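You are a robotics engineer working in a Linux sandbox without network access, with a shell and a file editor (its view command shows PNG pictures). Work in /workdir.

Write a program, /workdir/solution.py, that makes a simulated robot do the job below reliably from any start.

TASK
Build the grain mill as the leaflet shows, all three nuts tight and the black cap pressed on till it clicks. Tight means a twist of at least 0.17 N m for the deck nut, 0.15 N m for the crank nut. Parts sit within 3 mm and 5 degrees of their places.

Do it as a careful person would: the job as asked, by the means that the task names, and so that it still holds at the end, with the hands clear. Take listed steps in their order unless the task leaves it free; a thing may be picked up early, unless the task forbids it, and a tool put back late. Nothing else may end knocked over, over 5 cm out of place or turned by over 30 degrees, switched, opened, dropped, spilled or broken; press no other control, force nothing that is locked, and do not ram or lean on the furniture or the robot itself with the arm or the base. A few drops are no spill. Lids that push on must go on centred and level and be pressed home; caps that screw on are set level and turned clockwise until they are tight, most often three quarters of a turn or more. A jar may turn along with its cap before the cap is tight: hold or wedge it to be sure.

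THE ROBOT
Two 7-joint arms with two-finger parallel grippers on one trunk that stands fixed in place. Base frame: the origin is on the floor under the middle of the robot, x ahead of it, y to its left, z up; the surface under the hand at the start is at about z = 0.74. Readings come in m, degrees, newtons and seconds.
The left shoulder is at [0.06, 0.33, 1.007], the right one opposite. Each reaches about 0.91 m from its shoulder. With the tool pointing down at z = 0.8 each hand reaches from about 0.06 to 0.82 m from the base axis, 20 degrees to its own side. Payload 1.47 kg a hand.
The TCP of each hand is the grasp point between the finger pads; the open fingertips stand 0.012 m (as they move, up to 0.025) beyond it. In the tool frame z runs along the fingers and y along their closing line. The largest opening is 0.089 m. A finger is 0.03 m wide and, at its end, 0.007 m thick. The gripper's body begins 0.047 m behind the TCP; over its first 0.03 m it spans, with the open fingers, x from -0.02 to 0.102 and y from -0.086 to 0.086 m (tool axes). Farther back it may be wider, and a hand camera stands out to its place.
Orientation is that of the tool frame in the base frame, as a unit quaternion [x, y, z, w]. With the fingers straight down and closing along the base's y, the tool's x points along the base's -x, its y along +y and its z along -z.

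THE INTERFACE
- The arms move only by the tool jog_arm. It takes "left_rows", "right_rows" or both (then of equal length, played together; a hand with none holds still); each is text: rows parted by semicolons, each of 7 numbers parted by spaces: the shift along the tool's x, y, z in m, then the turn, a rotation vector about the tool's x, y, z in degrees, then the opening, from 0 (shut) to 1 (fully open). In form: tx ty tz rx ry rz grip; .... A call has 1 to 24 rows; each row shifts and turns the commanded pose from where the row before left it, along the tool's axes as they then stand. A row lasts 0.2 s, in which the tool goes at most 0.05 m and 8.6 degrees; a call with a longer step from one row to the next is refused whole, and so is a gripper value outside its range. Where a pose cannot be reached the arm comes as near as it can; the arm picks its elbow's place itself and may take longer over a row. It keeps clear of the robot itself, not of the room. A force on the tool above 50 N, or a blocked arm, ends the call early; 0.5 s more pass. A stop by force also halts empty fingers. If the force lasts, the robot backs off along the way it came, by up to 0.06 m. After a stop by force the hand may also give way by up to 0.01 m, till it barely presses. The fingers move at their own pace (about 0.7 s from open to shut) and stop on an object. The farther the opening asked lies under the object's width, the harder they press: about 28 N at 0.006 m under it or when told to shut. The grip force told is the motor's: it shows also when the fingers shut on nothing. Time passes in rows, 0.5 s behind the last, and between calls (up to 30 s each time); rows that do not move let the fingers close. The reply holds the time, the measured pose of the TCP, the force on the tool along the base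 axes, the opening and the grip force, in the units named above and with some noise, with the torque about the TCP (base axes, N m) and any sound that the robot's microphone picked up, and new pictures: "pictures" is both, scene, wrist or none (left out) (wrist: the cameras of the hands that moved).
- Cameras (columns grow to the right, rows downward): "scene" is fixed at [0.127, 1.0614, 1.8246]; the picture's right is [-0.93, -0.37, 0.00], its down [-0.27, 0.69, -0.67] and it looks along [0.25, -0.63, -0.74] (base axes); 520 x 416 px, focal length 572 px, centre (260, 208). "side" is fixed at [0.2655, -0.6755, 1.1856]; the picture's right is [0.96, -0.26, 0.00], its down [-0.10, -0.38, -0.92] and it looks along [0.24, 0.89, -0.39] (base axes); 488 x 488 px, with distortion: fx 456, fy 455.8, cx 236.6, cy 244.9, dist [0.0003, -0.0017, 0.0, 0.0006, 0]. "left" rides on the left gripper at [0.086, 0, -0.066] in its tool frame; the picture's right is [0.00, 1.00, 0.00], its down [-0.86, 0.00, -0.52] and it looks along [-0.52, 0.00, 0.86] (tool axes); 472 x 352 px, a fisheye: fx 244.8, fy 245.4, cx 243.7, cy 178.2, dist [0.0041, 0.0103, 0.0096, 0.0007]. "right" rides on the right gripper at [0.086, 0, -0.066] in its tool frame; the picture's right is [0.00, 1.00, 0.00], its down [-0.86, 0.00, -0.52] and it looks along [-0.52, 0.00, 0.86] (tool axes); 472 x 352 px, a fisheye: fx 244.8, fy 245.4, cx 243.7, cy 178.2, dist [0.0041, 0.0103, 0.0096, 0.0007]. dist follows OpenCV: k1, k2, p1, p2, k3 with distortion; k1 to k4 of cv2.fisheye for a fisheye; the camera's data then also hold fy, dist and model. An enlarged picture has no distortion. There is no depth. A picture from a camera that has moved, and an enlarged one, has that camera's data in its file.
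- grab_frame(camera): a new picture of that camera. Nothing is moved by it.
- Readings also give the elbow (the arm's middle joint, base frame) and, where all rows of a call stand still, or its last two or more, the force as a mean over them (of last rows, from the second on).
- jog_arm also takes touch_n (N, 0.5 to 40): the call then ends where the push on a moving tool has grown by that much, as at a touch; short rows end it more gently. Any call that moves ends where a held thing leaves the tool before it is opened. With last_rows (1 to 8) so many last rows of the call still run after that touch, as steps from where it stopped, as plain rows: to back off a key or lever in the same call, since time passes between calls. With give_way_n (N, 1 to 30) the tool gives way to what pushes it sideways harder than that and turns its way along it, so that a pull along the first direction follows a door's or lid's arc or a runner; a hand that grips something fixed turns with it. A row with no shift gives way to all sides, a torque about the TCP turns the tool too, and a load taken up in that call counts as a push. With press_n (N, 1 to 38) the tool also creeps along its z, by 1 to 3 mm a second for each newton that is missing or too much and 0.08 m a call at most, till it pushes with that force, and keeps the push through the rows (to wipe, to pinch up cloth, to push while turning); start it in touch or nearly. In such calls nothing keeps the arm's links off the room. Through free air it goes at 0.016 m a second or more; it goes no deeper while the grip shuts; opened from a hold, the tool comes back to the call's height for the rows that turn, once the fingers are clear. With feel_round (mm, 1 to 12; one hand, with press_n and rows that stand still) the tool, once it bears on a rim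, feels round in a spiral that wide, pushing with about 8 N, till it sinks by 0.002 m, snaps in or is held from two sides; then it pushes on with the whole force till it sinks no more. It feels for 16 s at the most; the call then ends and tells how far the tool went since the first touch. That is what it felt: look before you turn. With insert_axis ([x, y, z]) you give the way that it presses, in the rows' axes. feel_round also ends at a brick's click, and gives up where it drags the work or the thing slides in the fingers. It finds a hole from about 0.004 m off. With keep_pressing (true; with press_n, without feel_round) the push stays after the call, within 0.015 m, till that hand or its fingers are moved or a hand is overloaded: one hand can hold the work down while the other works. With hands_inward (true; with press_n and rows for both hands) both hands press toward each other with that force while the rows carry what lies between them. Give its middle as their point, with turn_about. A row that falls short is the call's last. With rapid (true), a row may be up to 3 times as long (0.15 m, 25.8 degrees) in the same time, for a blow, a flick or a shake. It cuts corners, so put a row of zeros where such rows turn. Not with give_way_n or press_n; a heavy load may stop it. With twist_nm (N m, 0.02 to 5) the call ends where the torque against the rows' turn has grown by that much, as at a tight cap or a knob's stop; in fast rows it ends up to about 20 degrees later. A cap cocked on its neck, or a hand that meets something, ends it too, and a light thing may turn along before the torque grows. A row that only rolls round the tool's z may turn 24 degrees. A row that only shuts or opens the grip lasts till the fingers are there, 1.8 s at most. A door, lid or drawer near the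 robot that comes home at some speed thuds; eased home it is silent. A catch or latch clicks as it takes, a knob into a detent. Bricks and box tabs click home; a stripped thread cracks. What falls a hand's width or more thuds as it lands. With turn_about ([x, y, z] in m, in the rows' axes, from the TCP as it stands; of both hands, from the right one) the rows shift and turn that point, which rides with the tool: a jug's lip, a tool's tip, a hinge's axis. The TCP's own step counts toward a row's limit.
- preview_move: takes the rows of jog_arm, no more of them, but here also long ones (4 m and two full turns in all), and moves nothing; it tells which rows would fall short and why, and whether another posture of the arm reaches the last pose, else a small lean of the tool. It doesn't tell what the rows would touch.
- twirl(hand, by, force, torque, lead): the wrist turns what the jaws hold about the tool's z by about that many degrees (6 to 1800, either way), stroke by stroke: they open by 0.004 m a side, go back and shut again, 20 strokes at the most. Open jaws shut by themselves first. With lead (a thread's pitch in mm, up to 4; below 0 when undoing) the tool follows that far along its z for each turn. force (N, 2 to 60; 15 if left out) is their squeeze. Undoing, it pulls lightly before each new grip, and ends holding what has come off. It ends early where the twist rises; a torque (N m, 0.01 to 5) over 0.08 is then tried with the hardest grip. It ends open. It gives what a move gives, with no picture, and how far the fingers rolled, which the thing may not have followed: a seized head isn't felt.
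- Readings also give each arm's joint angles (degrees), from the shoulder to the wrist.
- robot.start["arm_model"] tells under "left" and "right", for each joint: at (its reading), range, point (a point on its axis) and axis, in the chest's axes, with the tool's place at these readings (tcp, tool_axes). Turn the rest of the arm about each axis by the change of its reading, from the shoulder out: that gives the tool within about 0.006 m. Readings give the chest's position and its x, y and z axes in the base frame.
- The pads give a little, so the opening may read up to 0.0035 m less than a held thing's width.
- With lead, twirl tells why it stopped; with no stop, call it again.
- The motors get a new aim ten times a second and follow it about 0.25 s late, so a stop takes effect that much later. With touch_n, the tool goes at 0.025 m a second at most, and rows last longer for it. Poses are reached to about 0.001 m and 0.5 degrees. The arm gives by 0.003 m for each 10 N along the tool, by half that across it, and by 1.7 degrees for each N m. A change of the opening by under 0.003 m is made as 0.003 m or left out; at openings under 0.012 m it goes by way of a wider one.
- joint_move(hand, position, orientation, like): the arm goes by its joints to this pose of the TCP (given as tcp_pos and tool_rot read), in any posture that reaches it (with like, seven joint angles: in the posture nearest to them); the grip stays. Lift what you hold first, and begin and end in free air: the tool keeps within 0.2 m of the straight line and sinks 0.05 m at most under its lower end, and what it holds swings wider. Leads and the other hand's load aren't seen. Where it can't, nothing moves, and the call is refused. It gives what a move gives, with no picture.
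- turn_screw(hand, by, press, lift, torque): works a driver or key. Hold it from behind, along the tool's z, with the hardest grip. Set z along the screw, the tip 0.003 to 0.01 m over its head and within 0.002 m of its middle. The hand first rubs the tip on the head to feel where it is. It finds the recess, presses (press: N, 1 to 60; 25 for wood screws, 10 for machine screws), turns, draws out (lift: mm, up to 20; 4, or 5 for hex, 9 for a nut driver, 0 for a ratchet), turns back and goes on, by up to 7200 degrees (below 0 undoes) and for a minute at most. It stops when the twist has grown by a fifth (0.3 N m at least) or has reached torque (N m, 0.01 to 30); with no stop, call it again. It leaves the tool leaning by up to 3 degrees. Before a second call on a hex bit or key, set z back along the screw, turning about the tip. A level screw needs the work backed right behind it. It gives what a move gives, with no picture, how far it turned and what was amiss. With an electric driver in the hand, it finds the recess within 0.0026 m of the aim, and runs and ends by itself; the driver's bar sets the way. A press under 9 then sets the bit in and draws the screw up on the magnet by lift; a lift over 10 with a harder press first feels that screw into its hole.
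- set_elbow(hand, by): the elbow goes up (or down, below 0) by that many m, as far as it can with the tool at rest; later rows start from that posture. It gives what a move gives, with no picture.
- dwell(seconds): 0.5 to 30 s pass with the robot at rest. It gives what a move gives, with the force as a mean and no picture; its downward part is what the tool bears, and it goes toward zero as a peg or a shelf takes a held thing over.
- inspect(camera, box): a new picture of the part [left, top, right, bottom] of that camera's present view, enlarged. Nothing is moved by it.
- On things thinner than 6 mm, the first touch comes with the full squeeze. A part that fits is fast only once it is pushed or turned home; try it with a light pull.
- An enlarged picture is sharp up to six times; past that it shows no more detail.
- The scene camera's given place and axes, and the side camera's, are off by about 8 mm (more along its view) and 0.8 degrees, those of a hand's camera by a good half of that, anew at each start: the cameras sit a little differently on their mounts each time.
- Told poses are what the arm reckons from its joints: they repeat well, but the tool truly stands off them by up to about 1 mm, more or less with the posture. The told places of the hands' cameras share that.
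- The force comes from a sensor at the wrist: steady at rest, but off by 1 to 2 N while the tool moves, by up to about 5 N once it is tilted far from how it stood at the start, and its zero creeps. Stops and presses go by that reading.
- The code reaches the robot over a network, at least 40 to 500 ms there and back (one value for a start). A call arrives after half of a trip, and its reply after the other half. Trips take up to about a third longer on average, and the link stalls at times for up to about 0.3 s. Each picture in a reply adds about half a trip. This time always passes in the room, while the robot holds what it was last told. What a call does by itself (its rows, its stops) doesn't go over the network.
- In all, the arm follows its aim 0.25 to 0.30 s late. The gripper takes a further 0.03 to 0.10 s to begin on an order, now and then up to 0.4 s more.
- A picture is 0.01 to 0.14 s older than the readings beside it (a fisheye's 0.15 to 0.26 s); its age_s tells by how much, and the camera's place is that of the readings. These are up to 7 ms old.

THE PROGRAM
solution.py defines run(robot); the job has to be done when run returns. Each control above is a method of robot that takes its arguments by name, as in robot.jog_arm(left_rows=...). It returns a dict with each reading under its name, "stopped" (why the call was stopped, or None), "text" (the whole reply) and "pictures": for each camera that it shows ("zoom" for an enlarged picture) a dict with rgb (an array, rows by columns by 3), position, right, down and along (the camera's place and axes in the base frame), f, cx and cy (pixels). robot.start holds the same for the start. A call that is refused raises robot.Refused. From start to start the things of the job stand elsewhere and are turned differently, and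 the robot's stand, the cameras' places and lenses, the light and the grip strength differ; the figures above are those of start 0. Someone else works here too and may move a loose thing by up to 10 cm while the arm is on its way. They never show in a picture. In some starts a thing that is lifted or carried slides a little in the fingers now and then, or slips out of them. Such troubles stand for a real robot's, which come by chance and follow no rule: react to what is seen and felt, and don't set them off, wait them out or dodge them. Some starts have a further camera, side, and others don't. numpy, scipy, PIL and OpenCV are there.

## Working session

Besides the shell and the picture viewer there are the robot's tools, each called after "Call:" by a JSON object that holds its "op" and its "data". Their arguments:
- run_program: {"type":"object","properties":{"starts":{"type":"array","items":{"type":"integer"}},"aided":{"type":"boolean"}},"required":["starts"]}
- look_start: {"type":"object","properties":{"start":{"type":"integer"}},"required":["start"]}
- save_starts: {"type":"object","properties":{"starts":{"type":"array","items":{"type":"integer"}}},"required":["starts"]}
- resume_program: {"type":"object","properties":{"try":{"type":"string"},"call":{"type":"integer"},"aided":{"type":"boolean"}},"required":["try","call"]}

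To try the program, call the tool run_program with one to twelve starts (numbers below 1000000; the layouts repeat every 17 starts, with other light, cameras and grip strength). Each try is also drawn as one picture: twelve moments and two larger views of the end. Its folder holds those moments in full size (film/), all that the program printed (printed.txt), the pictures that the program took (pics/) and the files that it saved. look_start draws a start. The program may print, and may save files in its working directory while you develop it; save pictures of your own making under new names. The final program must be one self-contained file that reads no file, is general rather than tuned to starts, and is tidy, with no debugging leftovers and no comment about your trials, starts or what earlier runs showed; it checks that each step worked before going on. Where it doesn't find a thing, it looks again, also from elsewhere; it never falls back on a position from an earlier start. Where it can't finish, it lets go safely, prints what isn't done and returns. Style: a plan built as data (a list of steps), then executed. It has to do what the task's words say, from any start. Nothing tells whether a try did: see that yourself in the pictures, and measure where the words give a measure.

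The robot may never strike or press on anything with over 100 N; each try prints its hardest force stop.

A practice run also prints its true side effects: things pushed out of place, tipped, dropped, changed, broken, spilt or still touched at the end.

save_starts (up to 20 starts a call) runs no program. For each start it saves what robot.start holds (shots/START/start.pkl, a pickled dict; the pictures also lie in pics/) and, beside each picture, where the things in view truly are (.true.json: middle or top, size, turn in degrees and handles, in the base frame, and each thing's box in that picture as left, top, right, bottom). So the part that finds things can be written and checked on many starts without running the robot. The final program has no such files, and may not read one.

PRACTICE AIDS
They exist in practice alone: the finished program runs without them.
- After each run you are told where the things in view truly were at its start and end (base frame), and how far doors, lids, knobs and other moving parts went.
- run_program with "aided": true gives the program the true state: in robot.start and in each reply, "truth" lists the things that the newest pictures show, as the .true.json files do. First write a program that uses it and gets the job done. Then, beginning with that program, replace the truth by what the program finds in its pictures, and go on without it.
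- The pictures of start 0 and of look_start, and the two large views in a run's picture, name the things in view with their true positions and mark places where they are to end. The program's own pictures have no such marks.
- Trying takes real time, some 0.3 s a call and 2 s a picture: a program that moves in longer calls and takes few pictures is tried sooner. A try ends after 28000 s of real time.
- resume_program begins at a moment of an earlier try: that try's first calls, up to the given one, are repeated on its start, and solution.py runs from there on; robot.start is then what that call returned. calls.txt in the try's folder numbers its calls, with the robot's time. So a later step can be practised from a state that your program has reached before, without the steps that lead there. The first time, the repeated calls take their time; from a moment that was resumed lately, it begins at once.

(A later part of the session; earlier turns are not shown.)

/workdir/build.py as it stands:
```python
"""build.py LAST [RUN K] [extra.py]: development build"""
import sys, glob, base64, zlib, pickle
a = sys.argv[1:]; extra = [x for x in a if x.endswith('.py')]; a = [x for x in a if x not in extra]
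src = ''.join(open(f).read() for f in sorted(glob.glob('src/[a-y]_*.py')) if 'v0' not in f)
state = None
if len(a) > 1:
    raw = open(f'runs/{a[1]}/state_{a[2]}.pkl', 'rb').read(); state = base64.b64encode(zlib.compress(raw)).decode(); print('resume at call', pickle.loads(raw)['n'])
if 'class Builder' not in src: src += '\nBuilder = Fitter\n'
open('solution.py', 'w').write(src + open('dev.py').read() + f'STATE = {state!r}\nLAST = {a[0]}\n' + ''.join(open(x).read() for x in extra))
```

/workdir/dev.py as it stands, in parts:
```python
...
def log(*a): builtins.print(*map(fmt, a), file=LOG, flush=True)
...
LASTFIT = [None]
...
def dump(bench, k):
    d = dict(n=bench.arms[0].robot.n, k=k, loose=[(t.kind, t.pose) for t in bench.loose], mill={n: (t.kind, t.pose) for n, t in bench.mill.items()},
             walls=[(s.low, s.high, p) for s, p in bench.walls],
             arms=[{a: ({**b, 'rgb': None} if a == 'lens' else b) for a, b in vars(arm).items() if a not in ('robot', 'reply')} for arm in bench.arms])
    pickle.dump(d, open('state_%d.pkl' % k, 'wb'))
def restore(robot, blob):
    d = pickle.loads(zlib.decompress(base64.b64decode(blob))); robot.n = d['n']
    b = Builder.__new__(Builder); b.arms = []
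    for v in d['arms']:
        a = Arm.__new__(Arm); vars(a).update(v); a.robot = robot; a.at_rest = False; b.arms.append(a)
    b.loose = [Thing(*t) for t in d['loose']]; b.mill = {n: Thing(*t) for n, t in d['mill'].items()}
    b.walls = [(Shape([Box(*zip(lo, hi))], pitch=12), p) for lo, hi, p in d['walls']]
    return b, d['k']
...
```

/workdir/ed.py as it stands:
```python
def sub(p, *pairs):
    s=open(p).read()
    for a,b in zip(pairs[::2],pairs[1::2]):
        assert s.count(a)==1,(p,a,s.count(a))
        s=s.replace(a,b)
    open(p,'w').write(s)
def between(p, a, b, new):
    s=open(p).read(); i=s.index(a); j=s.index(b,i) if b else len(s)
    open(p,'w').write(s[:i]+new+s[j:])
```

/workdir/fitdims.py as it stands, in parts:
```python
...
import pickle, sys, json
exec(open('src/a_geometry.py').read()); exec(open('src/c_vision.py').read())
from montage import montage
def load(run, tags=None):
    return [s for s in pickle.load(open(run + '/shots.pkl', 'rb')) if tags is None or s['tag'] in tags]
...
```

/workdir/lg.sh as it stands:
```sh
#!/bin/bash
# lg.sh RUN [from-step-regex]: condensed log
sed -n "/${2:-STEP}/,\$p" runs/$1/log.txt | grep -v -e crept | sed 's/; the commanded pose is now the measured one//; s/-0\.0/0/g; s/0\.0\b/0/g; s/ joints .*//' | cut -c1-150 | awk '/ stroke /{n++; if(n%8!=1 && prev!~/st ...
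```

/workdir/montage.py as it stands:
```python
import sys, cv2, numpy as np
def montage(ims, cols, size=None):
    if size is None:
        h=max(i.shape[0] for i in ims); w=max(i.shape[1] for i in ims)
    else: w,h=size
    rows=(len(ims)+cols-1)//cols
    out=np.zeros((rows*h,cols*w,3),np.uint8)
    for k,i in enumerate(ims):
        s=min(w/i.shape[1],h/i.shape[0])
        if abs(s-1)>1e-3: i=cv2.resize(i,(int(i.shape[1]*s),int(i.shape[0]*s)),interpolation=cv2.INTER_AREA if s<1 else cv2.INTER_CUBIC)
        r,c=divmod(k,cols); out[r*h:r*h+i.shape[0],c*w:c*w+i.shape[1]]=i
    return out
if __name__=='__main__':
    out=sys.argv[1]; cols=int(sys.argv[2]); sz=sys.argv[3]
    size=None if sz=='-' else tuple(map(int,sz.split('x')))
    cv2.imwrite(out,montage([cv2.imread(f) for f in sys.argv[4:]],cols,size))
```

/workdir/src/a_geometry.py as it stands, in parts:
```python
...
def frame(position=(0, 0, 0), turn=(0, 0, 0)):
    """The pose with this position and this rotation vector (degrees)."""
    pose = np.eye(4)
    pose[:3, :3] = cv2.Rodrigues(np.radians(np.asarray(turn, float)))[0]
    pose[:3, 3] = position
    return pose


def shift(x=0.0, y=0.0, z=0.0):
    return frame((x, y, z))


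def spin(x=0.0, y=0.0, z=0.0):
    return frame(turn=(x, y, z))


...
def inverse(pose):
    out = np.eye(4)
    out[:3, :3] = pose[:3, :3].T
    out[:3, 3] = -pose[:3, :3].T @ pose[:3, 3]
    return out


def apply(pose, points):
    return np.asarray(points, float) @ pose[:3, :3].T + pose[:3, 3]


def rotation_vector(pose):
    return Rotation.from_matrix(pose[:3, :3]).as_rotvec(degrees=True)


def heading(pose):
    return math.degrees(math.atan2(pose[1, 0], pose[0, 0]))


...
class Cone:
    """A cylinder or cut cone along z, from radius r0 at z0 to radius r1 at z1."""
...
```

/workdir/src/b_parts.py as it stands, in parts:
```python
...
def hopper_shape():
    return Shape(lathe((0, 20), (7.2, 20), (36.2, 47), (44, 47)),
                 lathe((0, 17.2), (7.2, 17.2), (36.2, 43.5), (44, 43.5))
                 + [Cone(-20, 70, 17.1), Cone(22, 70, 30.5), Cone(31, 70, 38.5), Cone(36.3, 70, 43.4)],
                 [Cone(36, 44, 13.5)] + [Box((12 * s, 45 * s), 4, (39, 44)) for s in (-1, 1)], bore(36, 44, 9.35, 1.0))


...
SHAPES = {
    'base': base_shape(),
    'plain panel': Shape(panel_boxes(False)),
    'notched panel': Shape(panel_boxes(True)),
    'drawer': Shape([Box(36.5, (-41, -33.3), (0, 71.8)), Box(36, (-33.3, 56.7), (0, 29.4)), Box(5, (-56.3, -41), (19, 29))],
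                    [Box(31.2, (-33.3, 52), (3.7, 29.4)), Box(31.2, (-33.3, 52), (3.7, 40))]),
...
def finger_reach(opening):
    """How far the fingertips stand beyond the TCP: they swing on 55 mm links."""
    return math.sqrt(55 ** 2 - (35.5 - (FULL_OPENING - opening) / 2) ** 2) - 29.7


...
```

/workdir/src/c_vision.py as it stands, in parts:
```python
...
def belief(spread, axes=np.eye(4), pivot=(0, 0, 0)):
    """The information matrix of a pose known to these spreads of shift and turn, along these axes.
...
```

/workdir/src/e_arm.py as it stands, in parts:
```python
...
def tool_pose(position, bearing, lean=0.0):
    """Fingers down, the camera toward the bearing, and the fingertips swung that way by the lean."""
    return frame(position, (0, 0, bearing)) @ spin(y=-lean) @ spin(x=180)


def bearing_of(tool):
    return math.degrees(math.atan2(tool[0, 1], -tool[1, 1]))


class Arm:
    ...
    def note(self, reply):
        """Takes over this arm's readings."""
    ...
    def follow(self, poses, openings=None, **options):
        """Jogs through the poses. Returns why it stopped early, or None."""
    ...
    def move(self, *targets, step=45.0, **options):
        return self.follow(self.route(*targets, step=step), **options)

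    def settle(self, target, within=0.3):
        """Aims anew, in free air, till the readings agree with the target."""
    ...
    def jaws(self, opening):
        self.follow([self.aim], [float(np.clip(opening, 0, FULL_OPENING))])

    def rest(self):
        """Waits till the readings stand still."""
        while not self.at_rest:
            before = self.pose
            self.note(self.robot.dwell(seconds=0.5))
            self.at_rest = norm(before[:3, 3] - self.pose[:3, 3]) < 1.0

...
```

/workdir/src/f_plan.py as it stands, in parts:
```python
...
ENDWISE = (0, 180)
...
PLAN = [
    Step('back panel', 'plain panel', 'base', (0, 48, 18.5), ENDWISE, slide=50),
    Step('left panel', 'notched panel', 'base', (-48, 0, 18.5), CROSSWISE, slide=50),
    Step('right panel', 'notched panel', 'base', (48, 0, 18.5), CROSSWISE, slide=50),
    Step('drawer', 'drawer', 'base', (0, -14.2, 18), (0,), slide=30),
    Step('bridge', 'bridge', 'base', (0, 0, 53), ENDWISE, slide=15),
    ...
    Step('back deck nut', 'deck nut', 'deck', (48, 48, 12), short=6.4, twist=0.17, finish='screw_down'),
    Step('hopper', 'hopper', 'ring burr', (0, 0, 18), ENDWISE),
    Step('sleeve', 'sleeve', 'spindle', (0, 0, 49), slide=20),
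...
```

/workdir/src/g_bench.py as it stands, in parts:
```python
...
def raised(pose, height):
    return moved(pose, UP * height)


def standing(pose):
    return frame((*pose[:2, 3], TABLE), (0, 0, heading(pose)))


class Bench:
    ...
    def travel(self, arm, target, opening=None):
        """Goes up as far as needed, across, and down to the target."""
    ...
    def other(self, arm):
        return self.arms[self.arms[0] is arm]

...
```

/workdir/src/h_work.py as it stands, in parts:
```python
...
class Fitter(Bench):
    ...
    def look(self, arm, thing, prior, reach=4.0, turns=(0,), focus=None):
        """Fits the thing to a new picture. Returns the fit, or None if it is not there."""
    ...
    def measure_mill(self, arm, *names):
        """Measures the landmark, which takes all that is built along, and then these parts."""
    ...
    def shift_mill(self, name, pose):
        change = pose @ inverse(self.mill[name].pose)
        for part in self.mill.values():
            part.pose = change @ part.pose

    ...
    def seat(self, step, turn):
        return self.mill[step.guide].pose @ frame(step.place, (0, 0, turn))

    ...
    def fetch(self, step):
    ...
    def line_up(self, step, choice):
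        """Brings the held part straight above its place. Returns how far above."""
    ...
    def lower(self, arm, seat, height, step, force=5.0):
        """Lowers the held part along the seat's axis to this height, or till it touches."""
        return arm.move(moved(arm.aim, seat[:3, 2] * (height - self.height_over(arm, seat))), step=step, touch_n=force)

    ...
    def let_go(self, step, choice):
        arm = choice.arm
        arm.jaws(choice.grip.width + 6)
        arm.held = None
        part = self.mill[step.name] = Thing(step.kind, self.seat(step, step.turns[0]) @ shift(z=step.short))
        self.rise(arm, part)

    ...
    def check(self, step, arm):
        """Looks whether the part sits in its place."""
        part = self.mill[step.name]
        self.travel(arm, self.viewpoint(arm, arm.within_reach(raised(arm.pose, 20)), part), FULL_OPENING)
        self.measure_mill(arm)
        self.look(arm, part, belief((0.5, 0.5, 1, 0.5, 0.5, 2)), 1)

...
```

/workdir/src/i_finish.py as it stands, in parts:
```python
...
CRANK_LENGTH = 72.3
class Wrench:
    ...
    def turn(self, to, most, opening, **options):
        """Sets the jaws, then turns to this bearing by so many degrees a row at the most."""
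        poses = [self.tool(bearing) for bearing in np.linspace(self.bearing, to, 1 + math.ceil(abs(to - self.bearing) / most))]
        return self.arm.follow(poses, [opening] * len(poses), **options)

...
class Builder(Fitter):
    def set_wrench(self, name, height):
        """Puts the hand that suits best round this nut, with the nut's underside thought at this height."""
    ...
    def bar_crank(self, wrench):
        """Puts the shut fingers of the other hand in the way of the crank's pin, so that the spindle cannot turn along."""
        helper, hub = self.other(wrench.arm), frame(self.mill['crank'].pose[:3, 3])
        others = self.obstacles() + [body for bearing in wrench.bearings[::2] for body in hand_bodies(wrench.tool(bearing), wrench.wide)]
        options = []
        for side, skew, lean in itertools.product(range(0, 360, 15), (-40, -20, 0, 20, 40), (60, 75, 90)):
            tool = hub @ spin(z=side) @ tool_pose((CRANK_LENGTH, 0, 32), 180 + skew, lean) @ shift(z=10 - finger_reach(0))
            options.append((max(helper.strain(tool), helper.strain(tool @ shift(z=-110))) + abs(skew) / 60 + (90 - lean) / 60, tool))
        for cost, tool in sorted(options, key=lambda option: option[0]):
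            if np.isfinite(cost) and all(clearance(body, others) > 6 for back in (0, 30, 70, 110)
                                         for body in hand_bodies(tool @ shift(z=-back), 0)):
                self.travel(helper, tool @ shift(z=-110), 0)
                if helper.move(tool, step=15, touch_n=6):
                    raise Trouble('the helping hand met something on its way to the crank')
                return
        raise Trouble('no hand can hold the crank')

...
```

View /workdir/v/m.png

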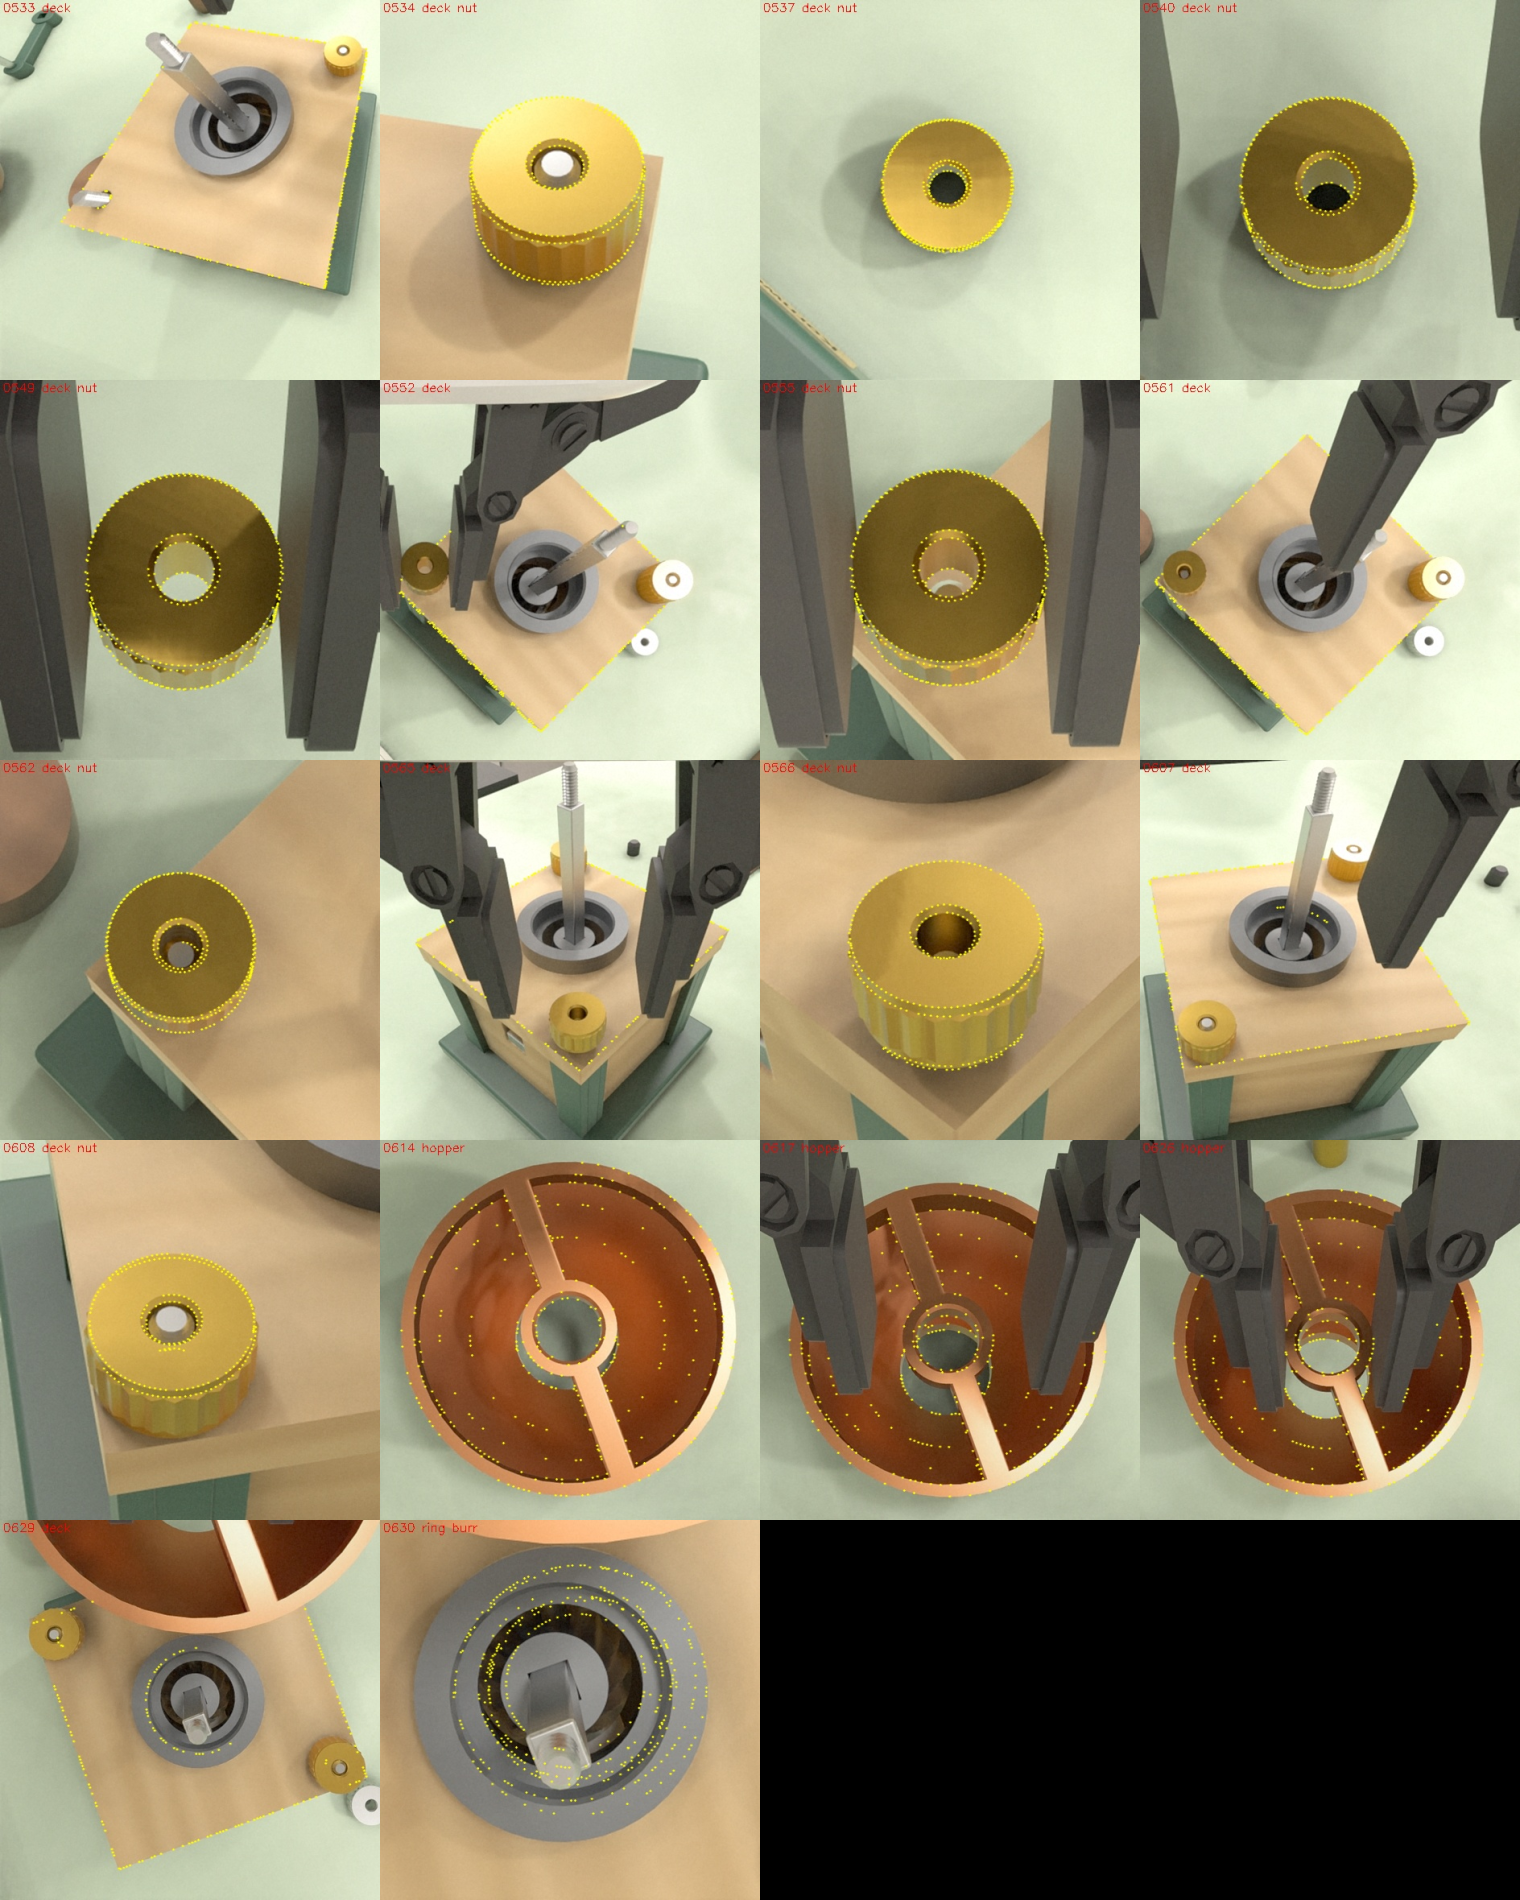

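```bash
cd /workdir && cat > t_dbg.py <<'EOF'
from data import *
for k in (10,11,12):
    d=pickle.load(open(f'runs/029_start0/state_{k}.pkl','rb'))
    B=inverse(d['mill']['base'][1])
    print(k,'base',d['mill']['base'][1][:3,3])
    for n,(kind,p) in d['mill'].items(): print('   ',n,(B@p)[:3,3],rotation_vector(B@p))
S=SHAPES['deck']; print(np.unique(np.round(S.crease_points[:,2],1),return_counts=True))
print([(k,p[:3,3].round()) for k,p in d['loose']])
EOF
python t_dbg.py | grep -v -e panel -e drawer -e bridge -e 'gap ring  *\['
```

```text
10 base [616.55 150.89 740.39]
    base [0. 0. 0.] [-0. -0.  0.]
    spindle [-0.56  1.33 56.61] [ 0.18 -0.12 -0.11]
    cone burr [-0.62  1.24 84.61] [ 0.18 -0.12 -0.11]
    deck [-0.84 -0.29 93.65] [ 0.18 -0.39  0.01]
    ring burr [-0.8  -0.27 87.65] [ 0.18 -0.39  0.01]
11 base [616.39 150.96 739.94]
    base [0. 0. 0.] [ 0.  0. -0.]
    spindle [-0.56  1.33 56.62] [ 0.18 -0.12 -0.11]
    cone burr [-0.62  1.24 84.62] [ 0.18 -0.12 -0.11]
    deck [-0.85 -0.29 93.67] [ 0.18 -0.39  0.01]
    ring burr [-0.8  -0.27 87.67] [ 0.18 -0.39  0.01]
    front deck nut [-48.9  -48.33 105.19] [ 0.18 -0.39  0.01]
12 base [619.46 148.78 738.92]
    base [0. 0. 0.] [-0. -0. -0.]
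    spindle [-1.06  1.13 61.03] [ 0.18 -0.12 -0.11]
    cone burr [-1.38  1.   91.22] [ 0.18 -0.12 -0.11]
    deck [ -1.67  -0.41 100.98] [ 0.18 -0.39  0.01]
    ring burr [-1.57 -0.38 94.51] [ 0.18 -0.39  0.01]
    front deck nut [-44.42 -44.05 113.95] [ 0.18 -0.39  0.01]
    back deck nut [ 41.12  43.46 113.86] [ 0.18 -0.39  0.01]
(array([ 0. ,  0.7,  2.2,  3.7,  5.2,  6.7,  8.2,  9.7, 11.2, 11.9]), array([486,   4,   4,   4,   4,   4,   4,   4,   4, 486]))
[('sleeve', array([ 659., -202.,  740.])), ('cap', array([456., 408., 740.])), ('crank nut', array([533., 263., 739.])), ('crank grip', array([462.,  -6., 740.])), ('stand', array([666.,  27., 740.])), ('crank', array([ 526., -180.,  740.])), ('hopper', array([702., -88., 740.])), ('rack', array([706., 498., 740.]))]
```

```bash
cd /workdir && python - <<'EOF'
from ed import *
sub('src/a_geometry.py', """def heading(pose):""", '''def squared(pose):
    """The pose without the rounding errors of its axes."""
    return frame(pose[:3, 3], rotation_vector(pose))


def heading(pose):''')
sub('src/h_work.py', "part.pose = change @ part.pose", "part.pose = squared(change @ part.pose)")
sub('src/b_parts.py', "Cone(22, 70, 30.5), Cone(31, 70, 38.5)", "Cone(22, 70, 30), Cone(31, 70, 38.2)")
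sub('dev.py', "    b.walls = [", """    if abs(np.linalg.det(b.mill['base'].pose) - 1) > 1e-6:
        b.mill['base'].pose = standing(b.mill['base'].pose)
        for st in PLAN:
            if st.name in b.mill: b.mill[st.name].pose = b.seat(st, st.turns[0])
    b.walls = [""")
EOF
python build.py 16 029_start0 12
```

```text
resume at call 608
```

Call:
{"op": "resume_program", "data": {"try": "029_start0", "call": 608}}

```text
start 0: the program ran to its end; ended at 1082 s after 152 calls; force stops 0; side effects: none; picture: runs/030_start0/film.png
truly, at the start (base frame, m): mill base middle [0.616, 0.151, 0.798], turned -87.0 degrees; notched side panel middle [0.671, 0.506, 0.783], turned -103.0 degrees; plain back panel middle [0.706, 0.497, 0.783], turned -103.0 degrees; notched side panel middle [0.741, 0.489, 0.783], turned -103.0 degrees; meal drawer middle [0.607, 0.352, 0.776], turned -90.0 degrees; spindle bridge middle [0.431, 0.245, 0.75], turned 53.0 degrees; square spindle middle [0.666, 0.027, 0.806], turned -73.0 degrees; gap ring middle [0.563, -0.106, 0.743], turned 7.0 degrees; cone burr middle [0.431, -0.184, 0.75], turned 45.0 degrees; bearing sleeve middle [0.658, -0.203, 0.765], turned -119.0 degrees; mill deck middle [0.482, 0.528, 0.754], turned 148.0 degrees; ring burr middle [0.575, 0.008, 0.753], turned 25.0 degrees; copper hopper middle [0.702, -0.088, 0.762], turned -90.0 degrees; mill crank middle [0.558, -0.166, 0.766], turned 24.0 degrees; crank grip middle [0.462, -0.007, 0.755], turned -6.0 degrees; deck nut middle [0.506, 0.171, 0.746], turned -40.0 degrees
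truly, at the end (base frame, m): mill base middle [0.616, 0.151, 0.798], turned -87.0 degrees; notched side panel middle [0.615, 0.199, 0.795], turned -177.0 degrees; plain back panel middle [0.664, 0.154, 0.795], turned 92.0 degrees; notched side panel middle [0.619, 0.103, 0.795], turned -177.0 degrees; meal drawer middle [0.602, 0.149, 0.794], turned -87.0 degrees; spindle bridge middle [0.617, 0.151, 0.803], turned -87.0 degrees; square spindle middle [0.616, 0.151, 0.857], turned -86.0 degrees; cone burr middle [0.617, 0.151, 0.834], turned 92.0 degrees; bearing sleeve middle [0.616, 0.151, 0.87], turned -17.0 degrees; mill deck middle [0.616, 0.151, 0.839], turned -87.0 degrees; ring burr middle [0.616, 0.152, 0.84], turned 45.0 degrees; copper hopper middle [0.616, 0.151, 0.869], turned -88.0 degrees; mill crank middle [0.618, 0.114, 0.918], turned -87.0 degrees; crank grip middle [0.462, -0.007, 0.755], turned -6.0 degrees; deck nut middle [0.667, 0.105, 0.851], turned -43.0 degrees; deck nut middle [0.566, 0.196, 0.851], turned -21.0 degrees
FAILED Trouble('the arm was stopped on its way: right hand out of reach, approached as far as the arm can')
```

```bash
cd /workdir && ./lg.sh 030_start0 | grep -v settle
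```

```text
STEP 12 hopper #608 cpu 1
  choose right w 27 lean 20 bearing 70 -> 73 slide 0 0.1s
  #614 look r hopper sup 0.68 len 1377 d [-0.1 0.1 0.3 0.1 -0.1 0.2]
  #617 look r hopper sup 0.64 len 1208 d [-0.1 0 -0.1 0.1 0 0]
  #622 jaws 17.0 -> 26.9 F [-1.1 -0.2 0.4]
  #626 look r hopper* sup 0.67 len 1200 d [0.4 -0.2 -0.1 0 0 -0.1]
  #629 look r deck sup 0.69 len 336 d [-3.1 2.8 1.0 0 0 -0.2]
  #630 look r ring burr sup 0.64 len 497 d [0 -0.1 -0.1 0.3 0 0]
  #633 look r hopper* sup 0.66 len 1189 d [-0.1 0 0 -0.1 0.1 0.1]
  #637 lower to 15.00 at [0.3 0.2 14.6] F [-1.4 0 -1.2] False
  #641 lower to -6.00 at [0.7 0.1 1.7] F [-1.1 -0.6 0.4] True
  #642 jaws 33.0 -> 32.3 F [-0.8 -0.4 0.4]
  #646 look r deck sup 0.72 len 324 d [-0.3 0.1 0.8 0 0 0]
  #647 look r hopper sup 0.68 len 1365 d [0.2 0.2 1.5 -0.2 0.1 -0.1]
STEP 13 sleeve #647 cpu 2
  choose right w 17.90 lean 20 bearing -44 -> 48 slide 11 0.5s
  #650 look r sleeve sup 0.66 len 268 d [-0.9 -0.7 0.9 -0.1 0 0.1]
  #653 look r sleeve sup 0.72 len 262 d [0.1 -0.1 0.5 0 0 1.2]
  #658 jaws 7.9 -> 17.3 F [-0.3 -0.2 0.3]
  #662 look r sleeve* sup 0.70 len 223 d [0.4 -0.1 0.3 -0.2 0.4 -0.3]
  #665 look r deck sup 0.74 len 292 d [0.3 0 0.9 0 0 -0.1]
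  #666 look r spindle sup 0.63 len 171 d [0.4 -0.6 -0.1 -0.1 0.4 4.9]
  #669 look r sleeve* sup 0.72 len 214 d [0.1 0.1 0 0.1 -0.1 0]
  #673 lower to 65.00 at [0.9 -0.2 65.2] F [-1.2 -0.5 0.2] False
  #677 lower to 11.00 at [0.4 0.9 10.7] F [-1.3 -0.4 0.4] False
  #678 jaws 23.9 -> 23.5 F [-1.2 -0.2 0.4]
  #682 look r deck sup 0.73 len 315 d [0 0 0.9 0 0 0]
  #683 look r sleeve sup 0.64 len 157 d [0.2 0.5 0.7 0 -0.5 -0.1]
STEP 14 crank #683 cpu 4
  choose left w 11.70 lean 10 bearing 24 -> -82 slide 0 0.1s
  #689 look l crank sup 0.70 len 568 d [0.1 0.3 -0.2 0.1 0 0]
  #692 look l crank sup 0.69 len 556 d [0 -0.1 0.2 0.1 0 0]
  #697 jaws 1.7 -> 11.9 F [-0.9 -0.5 0.9]
  #701 look l crank* sup 0.67 len 443 d [0.3 -0.2 0.3 0.1 0 0.2]
  #704 look l deck sup 0.58 len 279 d [-0.3 0.1 0.1 0 0 0.3]
  #705 look l spindle sup 0.59 len 170 d [0.2 -0.1 0.1 -0.4 -0.3 -5.7]
  #708 look l crank* sup 0.63 len 433 d [-0.1 0.1 0 0.1 0 0.1]
  #712 lower to -6.00 at [0.4 -0.2 -0.2] F [0 -0.9 0.5] True
  #713 jaws 17.7 -> 17.3 F [-0.1 -0.9 -0.3]
  #717 look l deck sup 0.71 len 430 d [-0.3 -0.3 0.7 0 0 0]
  #718 look l crank sup 0.49 len 534 d [-0.2 -1.1 0.3 0.8 0 0.6]
STEP 15 crank nut #718 cpu 6
  choose left w 25.40 lean 0 bearing -15 -> -13 slide 0 0.1s
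  #721 look l crank nut sup 0.60 len 295 d [0.9 0.1 1.0 0 0 0.8]
  #724 look l crank nut sup 0.63 len 263 d [0.1 -0.2 -0.2 0 0 -0.3]
  #729 jaws 15.4 -> 25.8 F [-0.2 -0.9 0.5]
  #733 look l crank nut* sup 0.61 len 261 d [-0.3 -0.9 0.1 0.3 0 0]
  #736 look l deck sup 0.66 len 423 d [0.5 0.3 0.9 0 0 -0.1]
  #737 look l spindle sup 0.45 len 98 d [-0.2 0 0 0.7 0 0.7]
  #740 look l crank nut* sup 0.60 len 261 d [0.1 0 0 -0.1 -0.3 0]
  #744 lower to 6.40 at [-0.4 0.1 6.4] F [0 -0.7 -0.4] False
  #745 jaws 31.4 -> 30.9 F [0 -1.1 0.3]
  #749 look l deck sup 0.58 len 432 d [0.2 -0.1 0.7 0 -0.1 0.1]
  #750 look l crank nut sup 0.62 len 281 d [-0.3 0.2 -0.2 -0.1 -0.5 0]
  #753 look l deck sup 0.47 len 426 d [-0.1 -0.1 0.9 0 0 -0.1]
  #754 look l crank nut sup 0.63 len 262 d [-0.4 0.3 -0.5 -0.1 -0.8 0]
   #760 jog_arm right hand out of reach, approached as far as the arm can: row 3 (row 3: the arm would meet the other arm; short by 0.01 m and 1.0 deg
Traceback (most recent call last):
  File "solution.py", line 1623, in run
    bench.fit_part(step)
    ~~~~~~~~~~~~~~^^^^^^
  File "solution.py", line 1446, in fit_part
    getattr(self, step.finish)(step)
    ~~~~~~~~~~~~~~~~~~~~~~~~~~^^^^^^
  File "solution.py", line 1537, in screw_down
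    self.bar_crank(wrench)
    ~~~~~~~~~~~~~~^^^^^^^^
  File "solution.py", line 1526, in bar_crank
    self.travel(helper, tool @ shift(z=-110), 0)
    ~~~~~~~~~~~^^^^^^^^^^^^^^^^^^^^^^^^^^^^^^^^^
  File "solution.py", line 1066, in travel
    raise Trouble(f'the arm was stopped on its way: {reason}')
<run_path>.Trouble: the arm was stopped on its way: right hand out of reach, approached as far as the arm can
```

View /workdir/runs/030_start0/film.png

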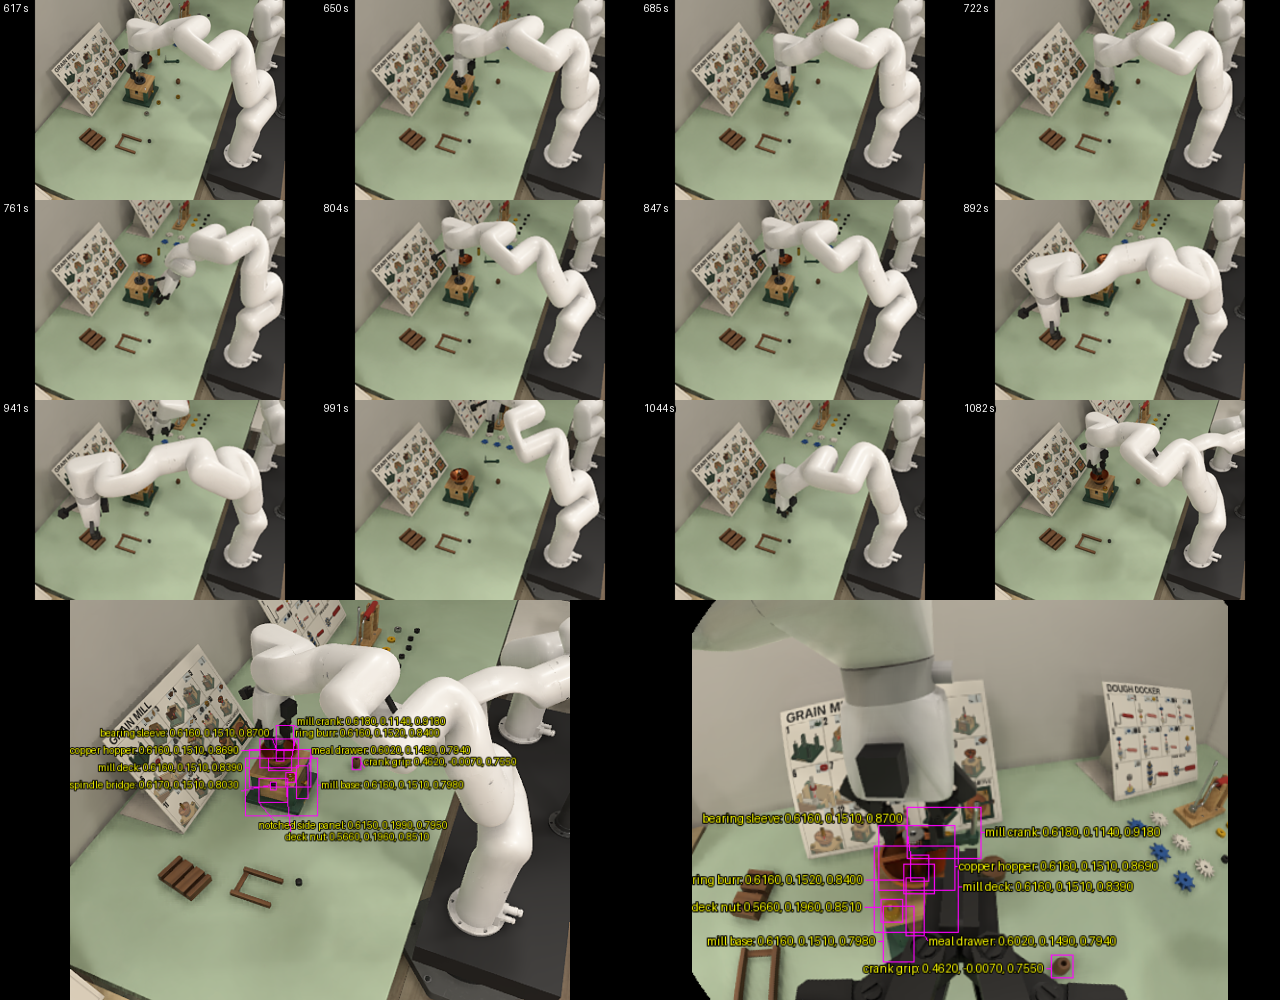

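```bash
cd /workdir && tail -4 runs/030_start0/calls.txt | cut -c1-600; python - <<'EOF'
import pickle,numpy as np
s=pickle.load(open('shots/0/start.pkl','rb'))
for side in ('left','right'):
    m=s['arm_model'][side]; print({k:(np.round(v,3).tolist() if not isinstance(v,str) else v) for k,v in m.items()})
EOF
```

```text
757 1072.7 s jog_arm
758 1074.3 s jog_arm
759 1080.6 s jog_arm
760 1082.1 s jog_armTraceback (most recent call last):
  File "<stdin>", line 4, in <module>
    return _wrapfunc(a, 'round', decimals=decimals, out=out)
    return _wrapit(obj, method, *args, **kwds)
    result = getattr(arr, method)(*args, **kwds)
numpy._core._exceptions._UFuncOutputCastingError: Cannot cast ufunc 'multiply' output from dtype('float64') to dtype('bool') with casting rule 'same_kind'
```

```bash
cd /workdir && python - <<'EOF'
from ed import *
sub('src/i_finish.py', """        for side, skew, lean in itertools.product(range(0, 360, 15), (-40, -20, 0, 20, 40), (60, 75, 90)):
            tool = hub @ spin(z=side) @ tool_pose((CRANK_LENGTH, 0, 32), 180 + skew, lean) @ shift(z=10 - finger_reach(0))
            options.append((max(helper.strain(tool), helper.strain(tool @ shift(z=-110))) + abs(skew) / 60 + (90 - lean) / 60, tool))
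""", """        for side, skew, lean in itertools.product(range(70, 141, 10), (-30, -15, 0, 15, 30), (60, 75, 90)):
            tool = hub @ spin(z=side * helper.outward) @ tool_pose((CRANK_LENGTH, 0, 32), 180 + skew, lean)
            tool = tool @ shift(z=10 - finger_reach(0))
            strain = max(helper.strain(tool), helper.strain(tool @ shift(z=-110)))
            options.append((strain + (abs(side - 110) + abs(skew) + 90 - lean) / 60, tool))
""")
sub('src/f_plan.py', "'ring burr', (0, 0, 18), ENDWISE)", "'ring burr', (0, 0, 20), ENDWISE)")
EOF
cat > x2.py <<'EOF'
def extra(bench, robot):
    step = PLAN[17]; choice = bench.fetch(step); bench.line_up(step, choice); a = choice.arm; seat = bench.seat(step, choice.turn)
    bench.lower(a, seat, -3, 3, 3)
    bench.let_go(step, choice); bench.check(step, a); dump(bench, 20)
    cap = bench.mill['cap']; bench.look(a, cap, belief((1, 1, 5, 3, 3, 2)), 3)
EOF
python build.py 17 030_start0 15 x2.py
```

```text
resume at call 718
```

Call:
{"op": "resume_program", "data": {"try": "030_start0", "call": 718}}

```text
start 0: the program ran to its end; ended at 1250 s after 130 calls; force stops 0; side effects: none; picture: runs/031_start0/film.png
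truly, at the start (base frame, m): mill base middle [0.616, 0.151, 0.798], turned -87.0 degrees; notched side panel middle [0.671, 0.506, 0.783], turned -103.0 degrees; plain back panel middle [0.706, 0.497, 0.783], turned -103.0 degrees; notched side panel middle [0.741, 0.489, 0.783], turned -103.0 degrees; meal drawer middle [0.607, 0.352, 0.776], turned -90.0 degrees; spindle bridge middle [0.431, 0.245, 0.75], turned 53.0 degrees; square spindle middle [0.666, 0.027, 0.806], turned -73.0 degrees; gap ring middle [0.563, -0.106, 0.743], turned 7.0 degrees; cone burr middle [0.431, -0.184, 0.75], turned 45.0 degrees; bearing sleeve middle [0.658, -0.203, 0.765], turned -119.0 degrees; mill deck middle [0.482, 0.528, 0.754], turned 148.0 degrees; ring burr middle [0.575, 0.008, 0.753], turned 25.0 degrees; copper hopper middle [0.702, -0.088, 0.762], turned -90.0 degrees; mill crank middle [0.558, -0.166, 0.766], turned 24.0 degrees; crank grip middle [0.462, -0.007, 0.755], turned -6.0 degrees; deck nut middle [0.506, 0.171, 0.746], turned -40.0 degrees
truly, at the end (base frame, m): mill base middle [0.616, 0.151, 0.798], turned -87.0 degrees; notched side panel middle [0.615, 0.199, 0.795], turned -177.0 degrees; plain back panel middle [0.664, 0.154, 0.795], turned 92.0 degrees; notched side panel middle [0.619, 0.103, 0.795], turned -177.0 degrees; meal drawer middle [0.602, 0.149, 0.794], turned -87.0 degrees; spindle bridge middle [0.617, 0.152, 0.803], turned -87.0 degrees; square spindle middle [0.617, 0.15, 0.857], turned -101.0 degrees; cone burr middle [0.617, 0.151, 0.834], turned 77.0 degrees; bearing sleeve middle [0.617, 0.151, 0.87], turned -32.0 degrees; mill deck middle [0.616, 0.151, 0.839], turned -87.0 degrees; ring burr middle [0.616, 0.151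, 0.84], turned 45.0 degrees; copper hopper middle [0.616, 0.15, 0.869], turned -88.0 degrees; mill crank middle [0.613, 0.114, 0.92], turned -95.0 degrees; crank grip middle [0.61, 0.077, 0.92], turned 2.0 degrees; deck nut middle [0.667, 0.105, 0.851], turned -43.0 degrees; deck nut middle [0.566, 0.196, 0.851], turned -21.0 degrees
```

```bash
cd /workdir && ./lg.sh 031_start0 '#75[0-9]' | grep -v settle
```

```text
  #750 look l crank nut sup 0.63 len 282 d [0.4 -0.3 -0.6 0.1 -0.3 0]
  #753 look l deck sup 0.47 len 426 d [0 0 1.0 0 0 -0.1]
  #754 look l crank nut sup 0.63 len 262 d [0.4 -0.3 -0.5 0 -0.5 0]
  #763 stroke 14 b -158 F [-1.0 0.3 0.6] T [22.0 6.0 0] w 24.80 j7 -117.30
   #777 jog_arm stopped in row 14 (left hand): the torque grew by the amount asked
  #777 stroke 14 b -148 F [0.1 -1.9 0.2] T [10 3.0 -1.0] w 24.80 j7 -109.40
   #779 jog_arm stopped in row 13 (left hand): the torque grew by the amount asked
  #779 stroke 24 b 91 F [-0.2 -0.8 0.7] T [13.0 -7.0 -1.0] w 24.80 j7 114.70
  #780 jaws 35.4 -> 35.4 F [0.1 -1.1 0.7]
  #787 look l deck sup 0.62 len 471 d [-0.4 0.3 0.8 0 0 0.1]
  #788 look l crank nut sup 0.63 len 280 d [0.5 -0.4 -0.3 0.6 0.1 0]
STEP 16 crank grip #788 cpu 4
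  choose left w 25 lean 0 bearing -45 -> -28 slide 0 0.1s
  #791 look l crank grip sup 0.63 len 208 d [0.1 -0.3 0.1 0 0 -0.1]
  #794 look l crank grip sup 0.65 len 231 d [-0.1 -0.2 0.5 0 0 -0.4]
  #799 jaws 15.0 -> 24.1 F [-0.2 -0.8 0.6]
  #803 look l crank grip* sup 0.66 len 196 d [-0.1 -0.1 0.4 -0.1 0 0]
  #806 look l deck sup 0.64 len 520 d [0.7 -0.5 1.2 0 0.3 0.2]
  #807 look l crank sup 0.63 len 401 d [-0.2 -1.2 -0.7 1.3 -0.6 -7.9]
  #810 look l crank grip* sup 0.64 len 196 d [0 0 -0.1 0 0 0]
  #811 lower to -6.00 at [-0.6 -1.4 -1.0] F [0 -1.2 1.9] True
  #812 jaws 31.0 -> 31.3 F [-0.3 -0.9 0.3]
  #816 look l deck sup 0.72 len 484 d [0.1 -0.1 0.9 0.1 -0.1 -0.1]
  #817 look l crank grip sup 0.61 len 206 d [0.4 -0.9 -0.8 0.6 -0.1 0.1]
END #817
  choose left w 16 lean 0 bearing 15 -> -21 slide 0 0.1s
  #820 look l cap sup 0.72 len 127 d [-0.4 -0.2 -0.1 0 0 0]
  #823 look l cap sup 0.71 len 127 d [0 -0.1 0 0 0 0]
  #826 jaws 6.0 -> 16.0 F [-0.2 -1.1 0.6]
  #830 look l cap* sup 0.67 len 110 d [-0.2 0 0.5 -0.1 -0.3 0]
  #833 look l deck sup 0.70 len 481 d [0.1 -0.1 1.1 0 0.2 0.1]
  #834 look l crank sup 0.60 len 347 d [-0.5 -0.6 -0.3 0.8 -0.4 0.3]
  #837 look l cap* sup 0.66 len 111 d [0 0.1 -0.1 0.1 0.1 0]
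  #841 lower to -3.00 at [0.4 0.1 2.1] F [-0.4 -1.2 1.0] True
  #842 jaws 22.0 -> 22.1 F [-0.2 -1.1 0.1]
  #846 look l deck sup 0.71 len 481 d [0.3 -0.1 1.2 0 0.2 0.1]
  #847 look l cap sup 0.69 len 127 d [0.9 0.2 -3.3 -0.1 0.1 0]
  #848 look l cap sup 0.69 len 127 d [0.6 0.3 -3.8 -0.3 -0.1 0]
```

```bash
cd /workdir && cat > x2.py <<'EOF'
def extra(bench, robot):
    a = bench.arms[0]; cap = bench.mill['cap']
    bench.look(a, cap, belief((1, 1, 5, 3, 3, 2)), 3); cap.pose = LASTFIT[0][1].pose
    top = apply(cap.pose, (0, 0, 14))
    tool = tool_pose(top + (0, 0, finger_reach(0)), bearing_of(a.pose))
    bench.travel(a, raised(tool, 15), 0); a.settle(raised(tool, 4))
    a.move(raised(a.aim, -8), step=1, touch_n=2); log('touch', a.pose[2, 3] - tool[2, 3], a.force)
    for i in range(16):
        a.follow([raised(a.aim, -1)] * 3); log(i, a.pose[:3, 3] - tool[:3, 3], a.force, a.torque * 100)
        if i % 5 == 4: robot.inspect(camera='side', box=[180, 130, 300, 250]) if 0 else None
        if a.force[2] > 34: break
    a.move(raised(a.aim, 25), step=4); a.jaws(60)
    bench.measure_mill(a, 'crank'); bench.look(a, cap, belief((1, 1, 5, 3, 3, 2)), 3)
EOF
python build.py 17 031_start0 20 x2.py
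```

```text
resume at call 847
```

Call:
{"op": "resume_program", "data": {"try": "031_start0", "call": 847}}

```text
start 0: the program ran to its end; ended at 1283 s after 29 calls; force stops 0; side effects: none; picture: runs/032_start0/film.png
truly, at the start (base frame, m): mill base middle [0.616, 0.151, 0.798], turned -87.0 degrees; notched side panel middle [0.671, 0.506, 0.783], turned -103.0 degrees; plain back panel middle [0.706, 0.497, 0.783], turned -103.0 degrees; notched side panel middle [0.741, 0.489, 0.783], turned -103.0 degrees; meal drawer middle [0.607, 0.352, 0.776], turned -90.0 degrees; spindle bridge middle [0.431, 0.245, 0.75], turned 53.0 degrees; square spindle middle [0.666, 0.027, 0.806], turned -73.0 degrees; gap ring middle [0.563, -0.106, 0.743], turned 7.0 degrees; cone burr middle [0.431, -0.184, 0.75], turned 45.0 degrees; bearing sleeve middle [0.658, -0.203, 0.765], turned -119.0 degrees; mill deck middle [0.482, 0.528, 0.754], turned 148.0 degrees; ring burr middle [0.575, 0.008, 0.753], turned 25.0 degrees; copper hopper middle [0.702, -0.088, 0.762], turned -90.0 degrees; mill crank middle [0.558, -0.166, 0.766], turned 24.0 degrees; crank grip middle [0.462, -0.007, 0.755], turned -6.0 degrees; deck nut middle [0.506, 0.171, 0.746], turned -40.0 degrees
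truly, at the end (base frame, m): mill base middle [0.616, 0.151, 0.798], turned -87.0 degrees; notched side panel middle [0.615, 0.199, 0.795], turned -177.0 degrees; notched side panel middle [0.619, 0.103, 0.795], turned -177.0 degrees; meal drawer middle [0.602, 0.149, 0.794], turned -87.0 degrees; spindle bridge middle [0.617, 0.152, 0.803], turned -87.0 degrees; square spindle middle [0.616, 0.15, 0.857], turned -101.0 degrees; cone burr middle [0.617, 0.151, 0.834], turned 78.0 degrees; bearing sleeve middle [0.616, 0.151, 0.87], turned -31.0 degrees; mill deck middle [0.616, 0.152, 0.839], turned -87.0 degrees; ring burr middle [0.616, 0.151, 0.84], turned 45.0 degrees; copper hopper middle [0.616, 0.15, 0.869], turned -88.0 degrees; mill crank middle [0.613, 0.114, 0.92], turned -94.0 degrees; crank grip middle [0.61, 0.077, 0.92], turned 2.0 degrees; deck nut middle [0.667, 0.105, 0.851], turned -43.0 degrees; deck nut middle [0.566, 0.196, 0.851], turned -21.0 degrees; crank nut middle [0.616, 0.149, 0.912], turned -122.0 degrees
```

```bash
cd /workdir && ./lg.sh 032_start0 'END' | grep -v settle
```

```text
END #847
  #849 look l cap sup 0.70 len 127 d [0.5 0.4 -3.8 -0.3 0 0]
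touch -0.63 [-0.1 -1.0 0.9]
0 [0.2 -0.3 -0.8] [-0.1 -1.2 1.9] [13.0 1.0 -2.0]
1 [0.2 -1.0 -1.4] [-0.5 -1.4 3.0] [6.0 -4.0 -1.0]
2 [-0.5 -1.2 -1.5] [-0.2 -2.0 3.3] [9.0 0 -1.0]
3 [-0.1 -1.5 -1.8] [-0.5 -2.4 4.8] [7.0 -2.0 -2.0]
4 [-0.2 -1.9 -2.2] [-0.2 -2.8 5.3] [7.0 1.0 -1.0]
5 [0.3 -2.3 -2.7] [-0.5 -2.8 5.9] [1.0 -4.0 -1.0]
6 [0.7 -2.5 -3.1] [-0.5 -3.2 6.8] [3.0 -3.0 -1.0]
7 [-0.2 -3.2 -3.5] [-0.5 -3.4 7.4] [-2.0 -4.0 -1.0]
8 [-0.3 -3.4 -3.9] [-0.5 -3.6 8.4] [-2.0 -2.0 -1.0]
   #864 jog_arm heard: snap
9 [-0.1 -3.7 -4.9] [-0.3 -4.0 8.4] [4.0 2.0 -1.0]
10 [0.7 -3.9 -4.9] [-0.3 -4.3 9.4] [3.0 6.0 0]
11 [0.3 -4.3 -5.2] [-0.5 -4.6 10.4] [1.0 0 0]
12 [0.2 -4.3 -5.2] [-0.5 -4.9 10.5] [5.0 0 0]
13 [0.5 -4.8 -5.6] [-0.4 -5.0 11.8] [0 7.0 1.0]
14 [0.2 -5.7 -6.1] [-0.4 -5.2 12.4] [2.0 4.0 0]
15 [0.4 -5.7 -6.2] [-0.3 -5.6 13.2] [3.0 8.0 0]
  #872 jaws 60 -> 59.8 F [-0.1 -0.7 0.6]
  #874 look l deck sup 0.70 len 481 d [0.1 -0.1 1.0 0 0.2 0]
  #875 look l crank sup 0.63 len 264 d [-0.4 0.1 -0.1 -0.2 -0.5 0.8]
  #876 look l cap sup 0.71 len 127 d [0 -0.3 -0.9 0.1 -0.6 0]
```

```bash
cd /workdir && cat > x2.py <<'EOF'
def extra(bench, robot):
    w = bench.set_wrench('crank nut', bench.seat(PLAN[15], 0)[2, 3]); a = w.arm; h = bench.other(a)
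    hub = frame(bench.mill['crank'].pose[:3, 3]); log('crank', heading(bench.mill['crank'].pose))
    tool = hub @ spin(z=-68) @ tool_pose((CRANK_LENGTH, 0, 32), 160, 90) @ shift(z=10 - finger_reach(0))
    bench.travel(h, tool @ shift(z=-110), 0); h.move(tool, step=15, touch_n=6); h.rest()
    a.jaws(0); b0 = w.bearing
    for i in range(1, 30):
        w.turn(b0 + 1.5 * i, 3, 0); h.note(robot.last); log('%.1f' % (bearing_of(a.pose) - b0), a.torque[2] * 100, h.force)
        if a.torque[2] < -0.09: break
    a.jaws(w.wide); a.move(raised(a.aim, 60))
EOF
python build.py 17 031_start0 20 x2.py
```

```text
resume at call 847
```

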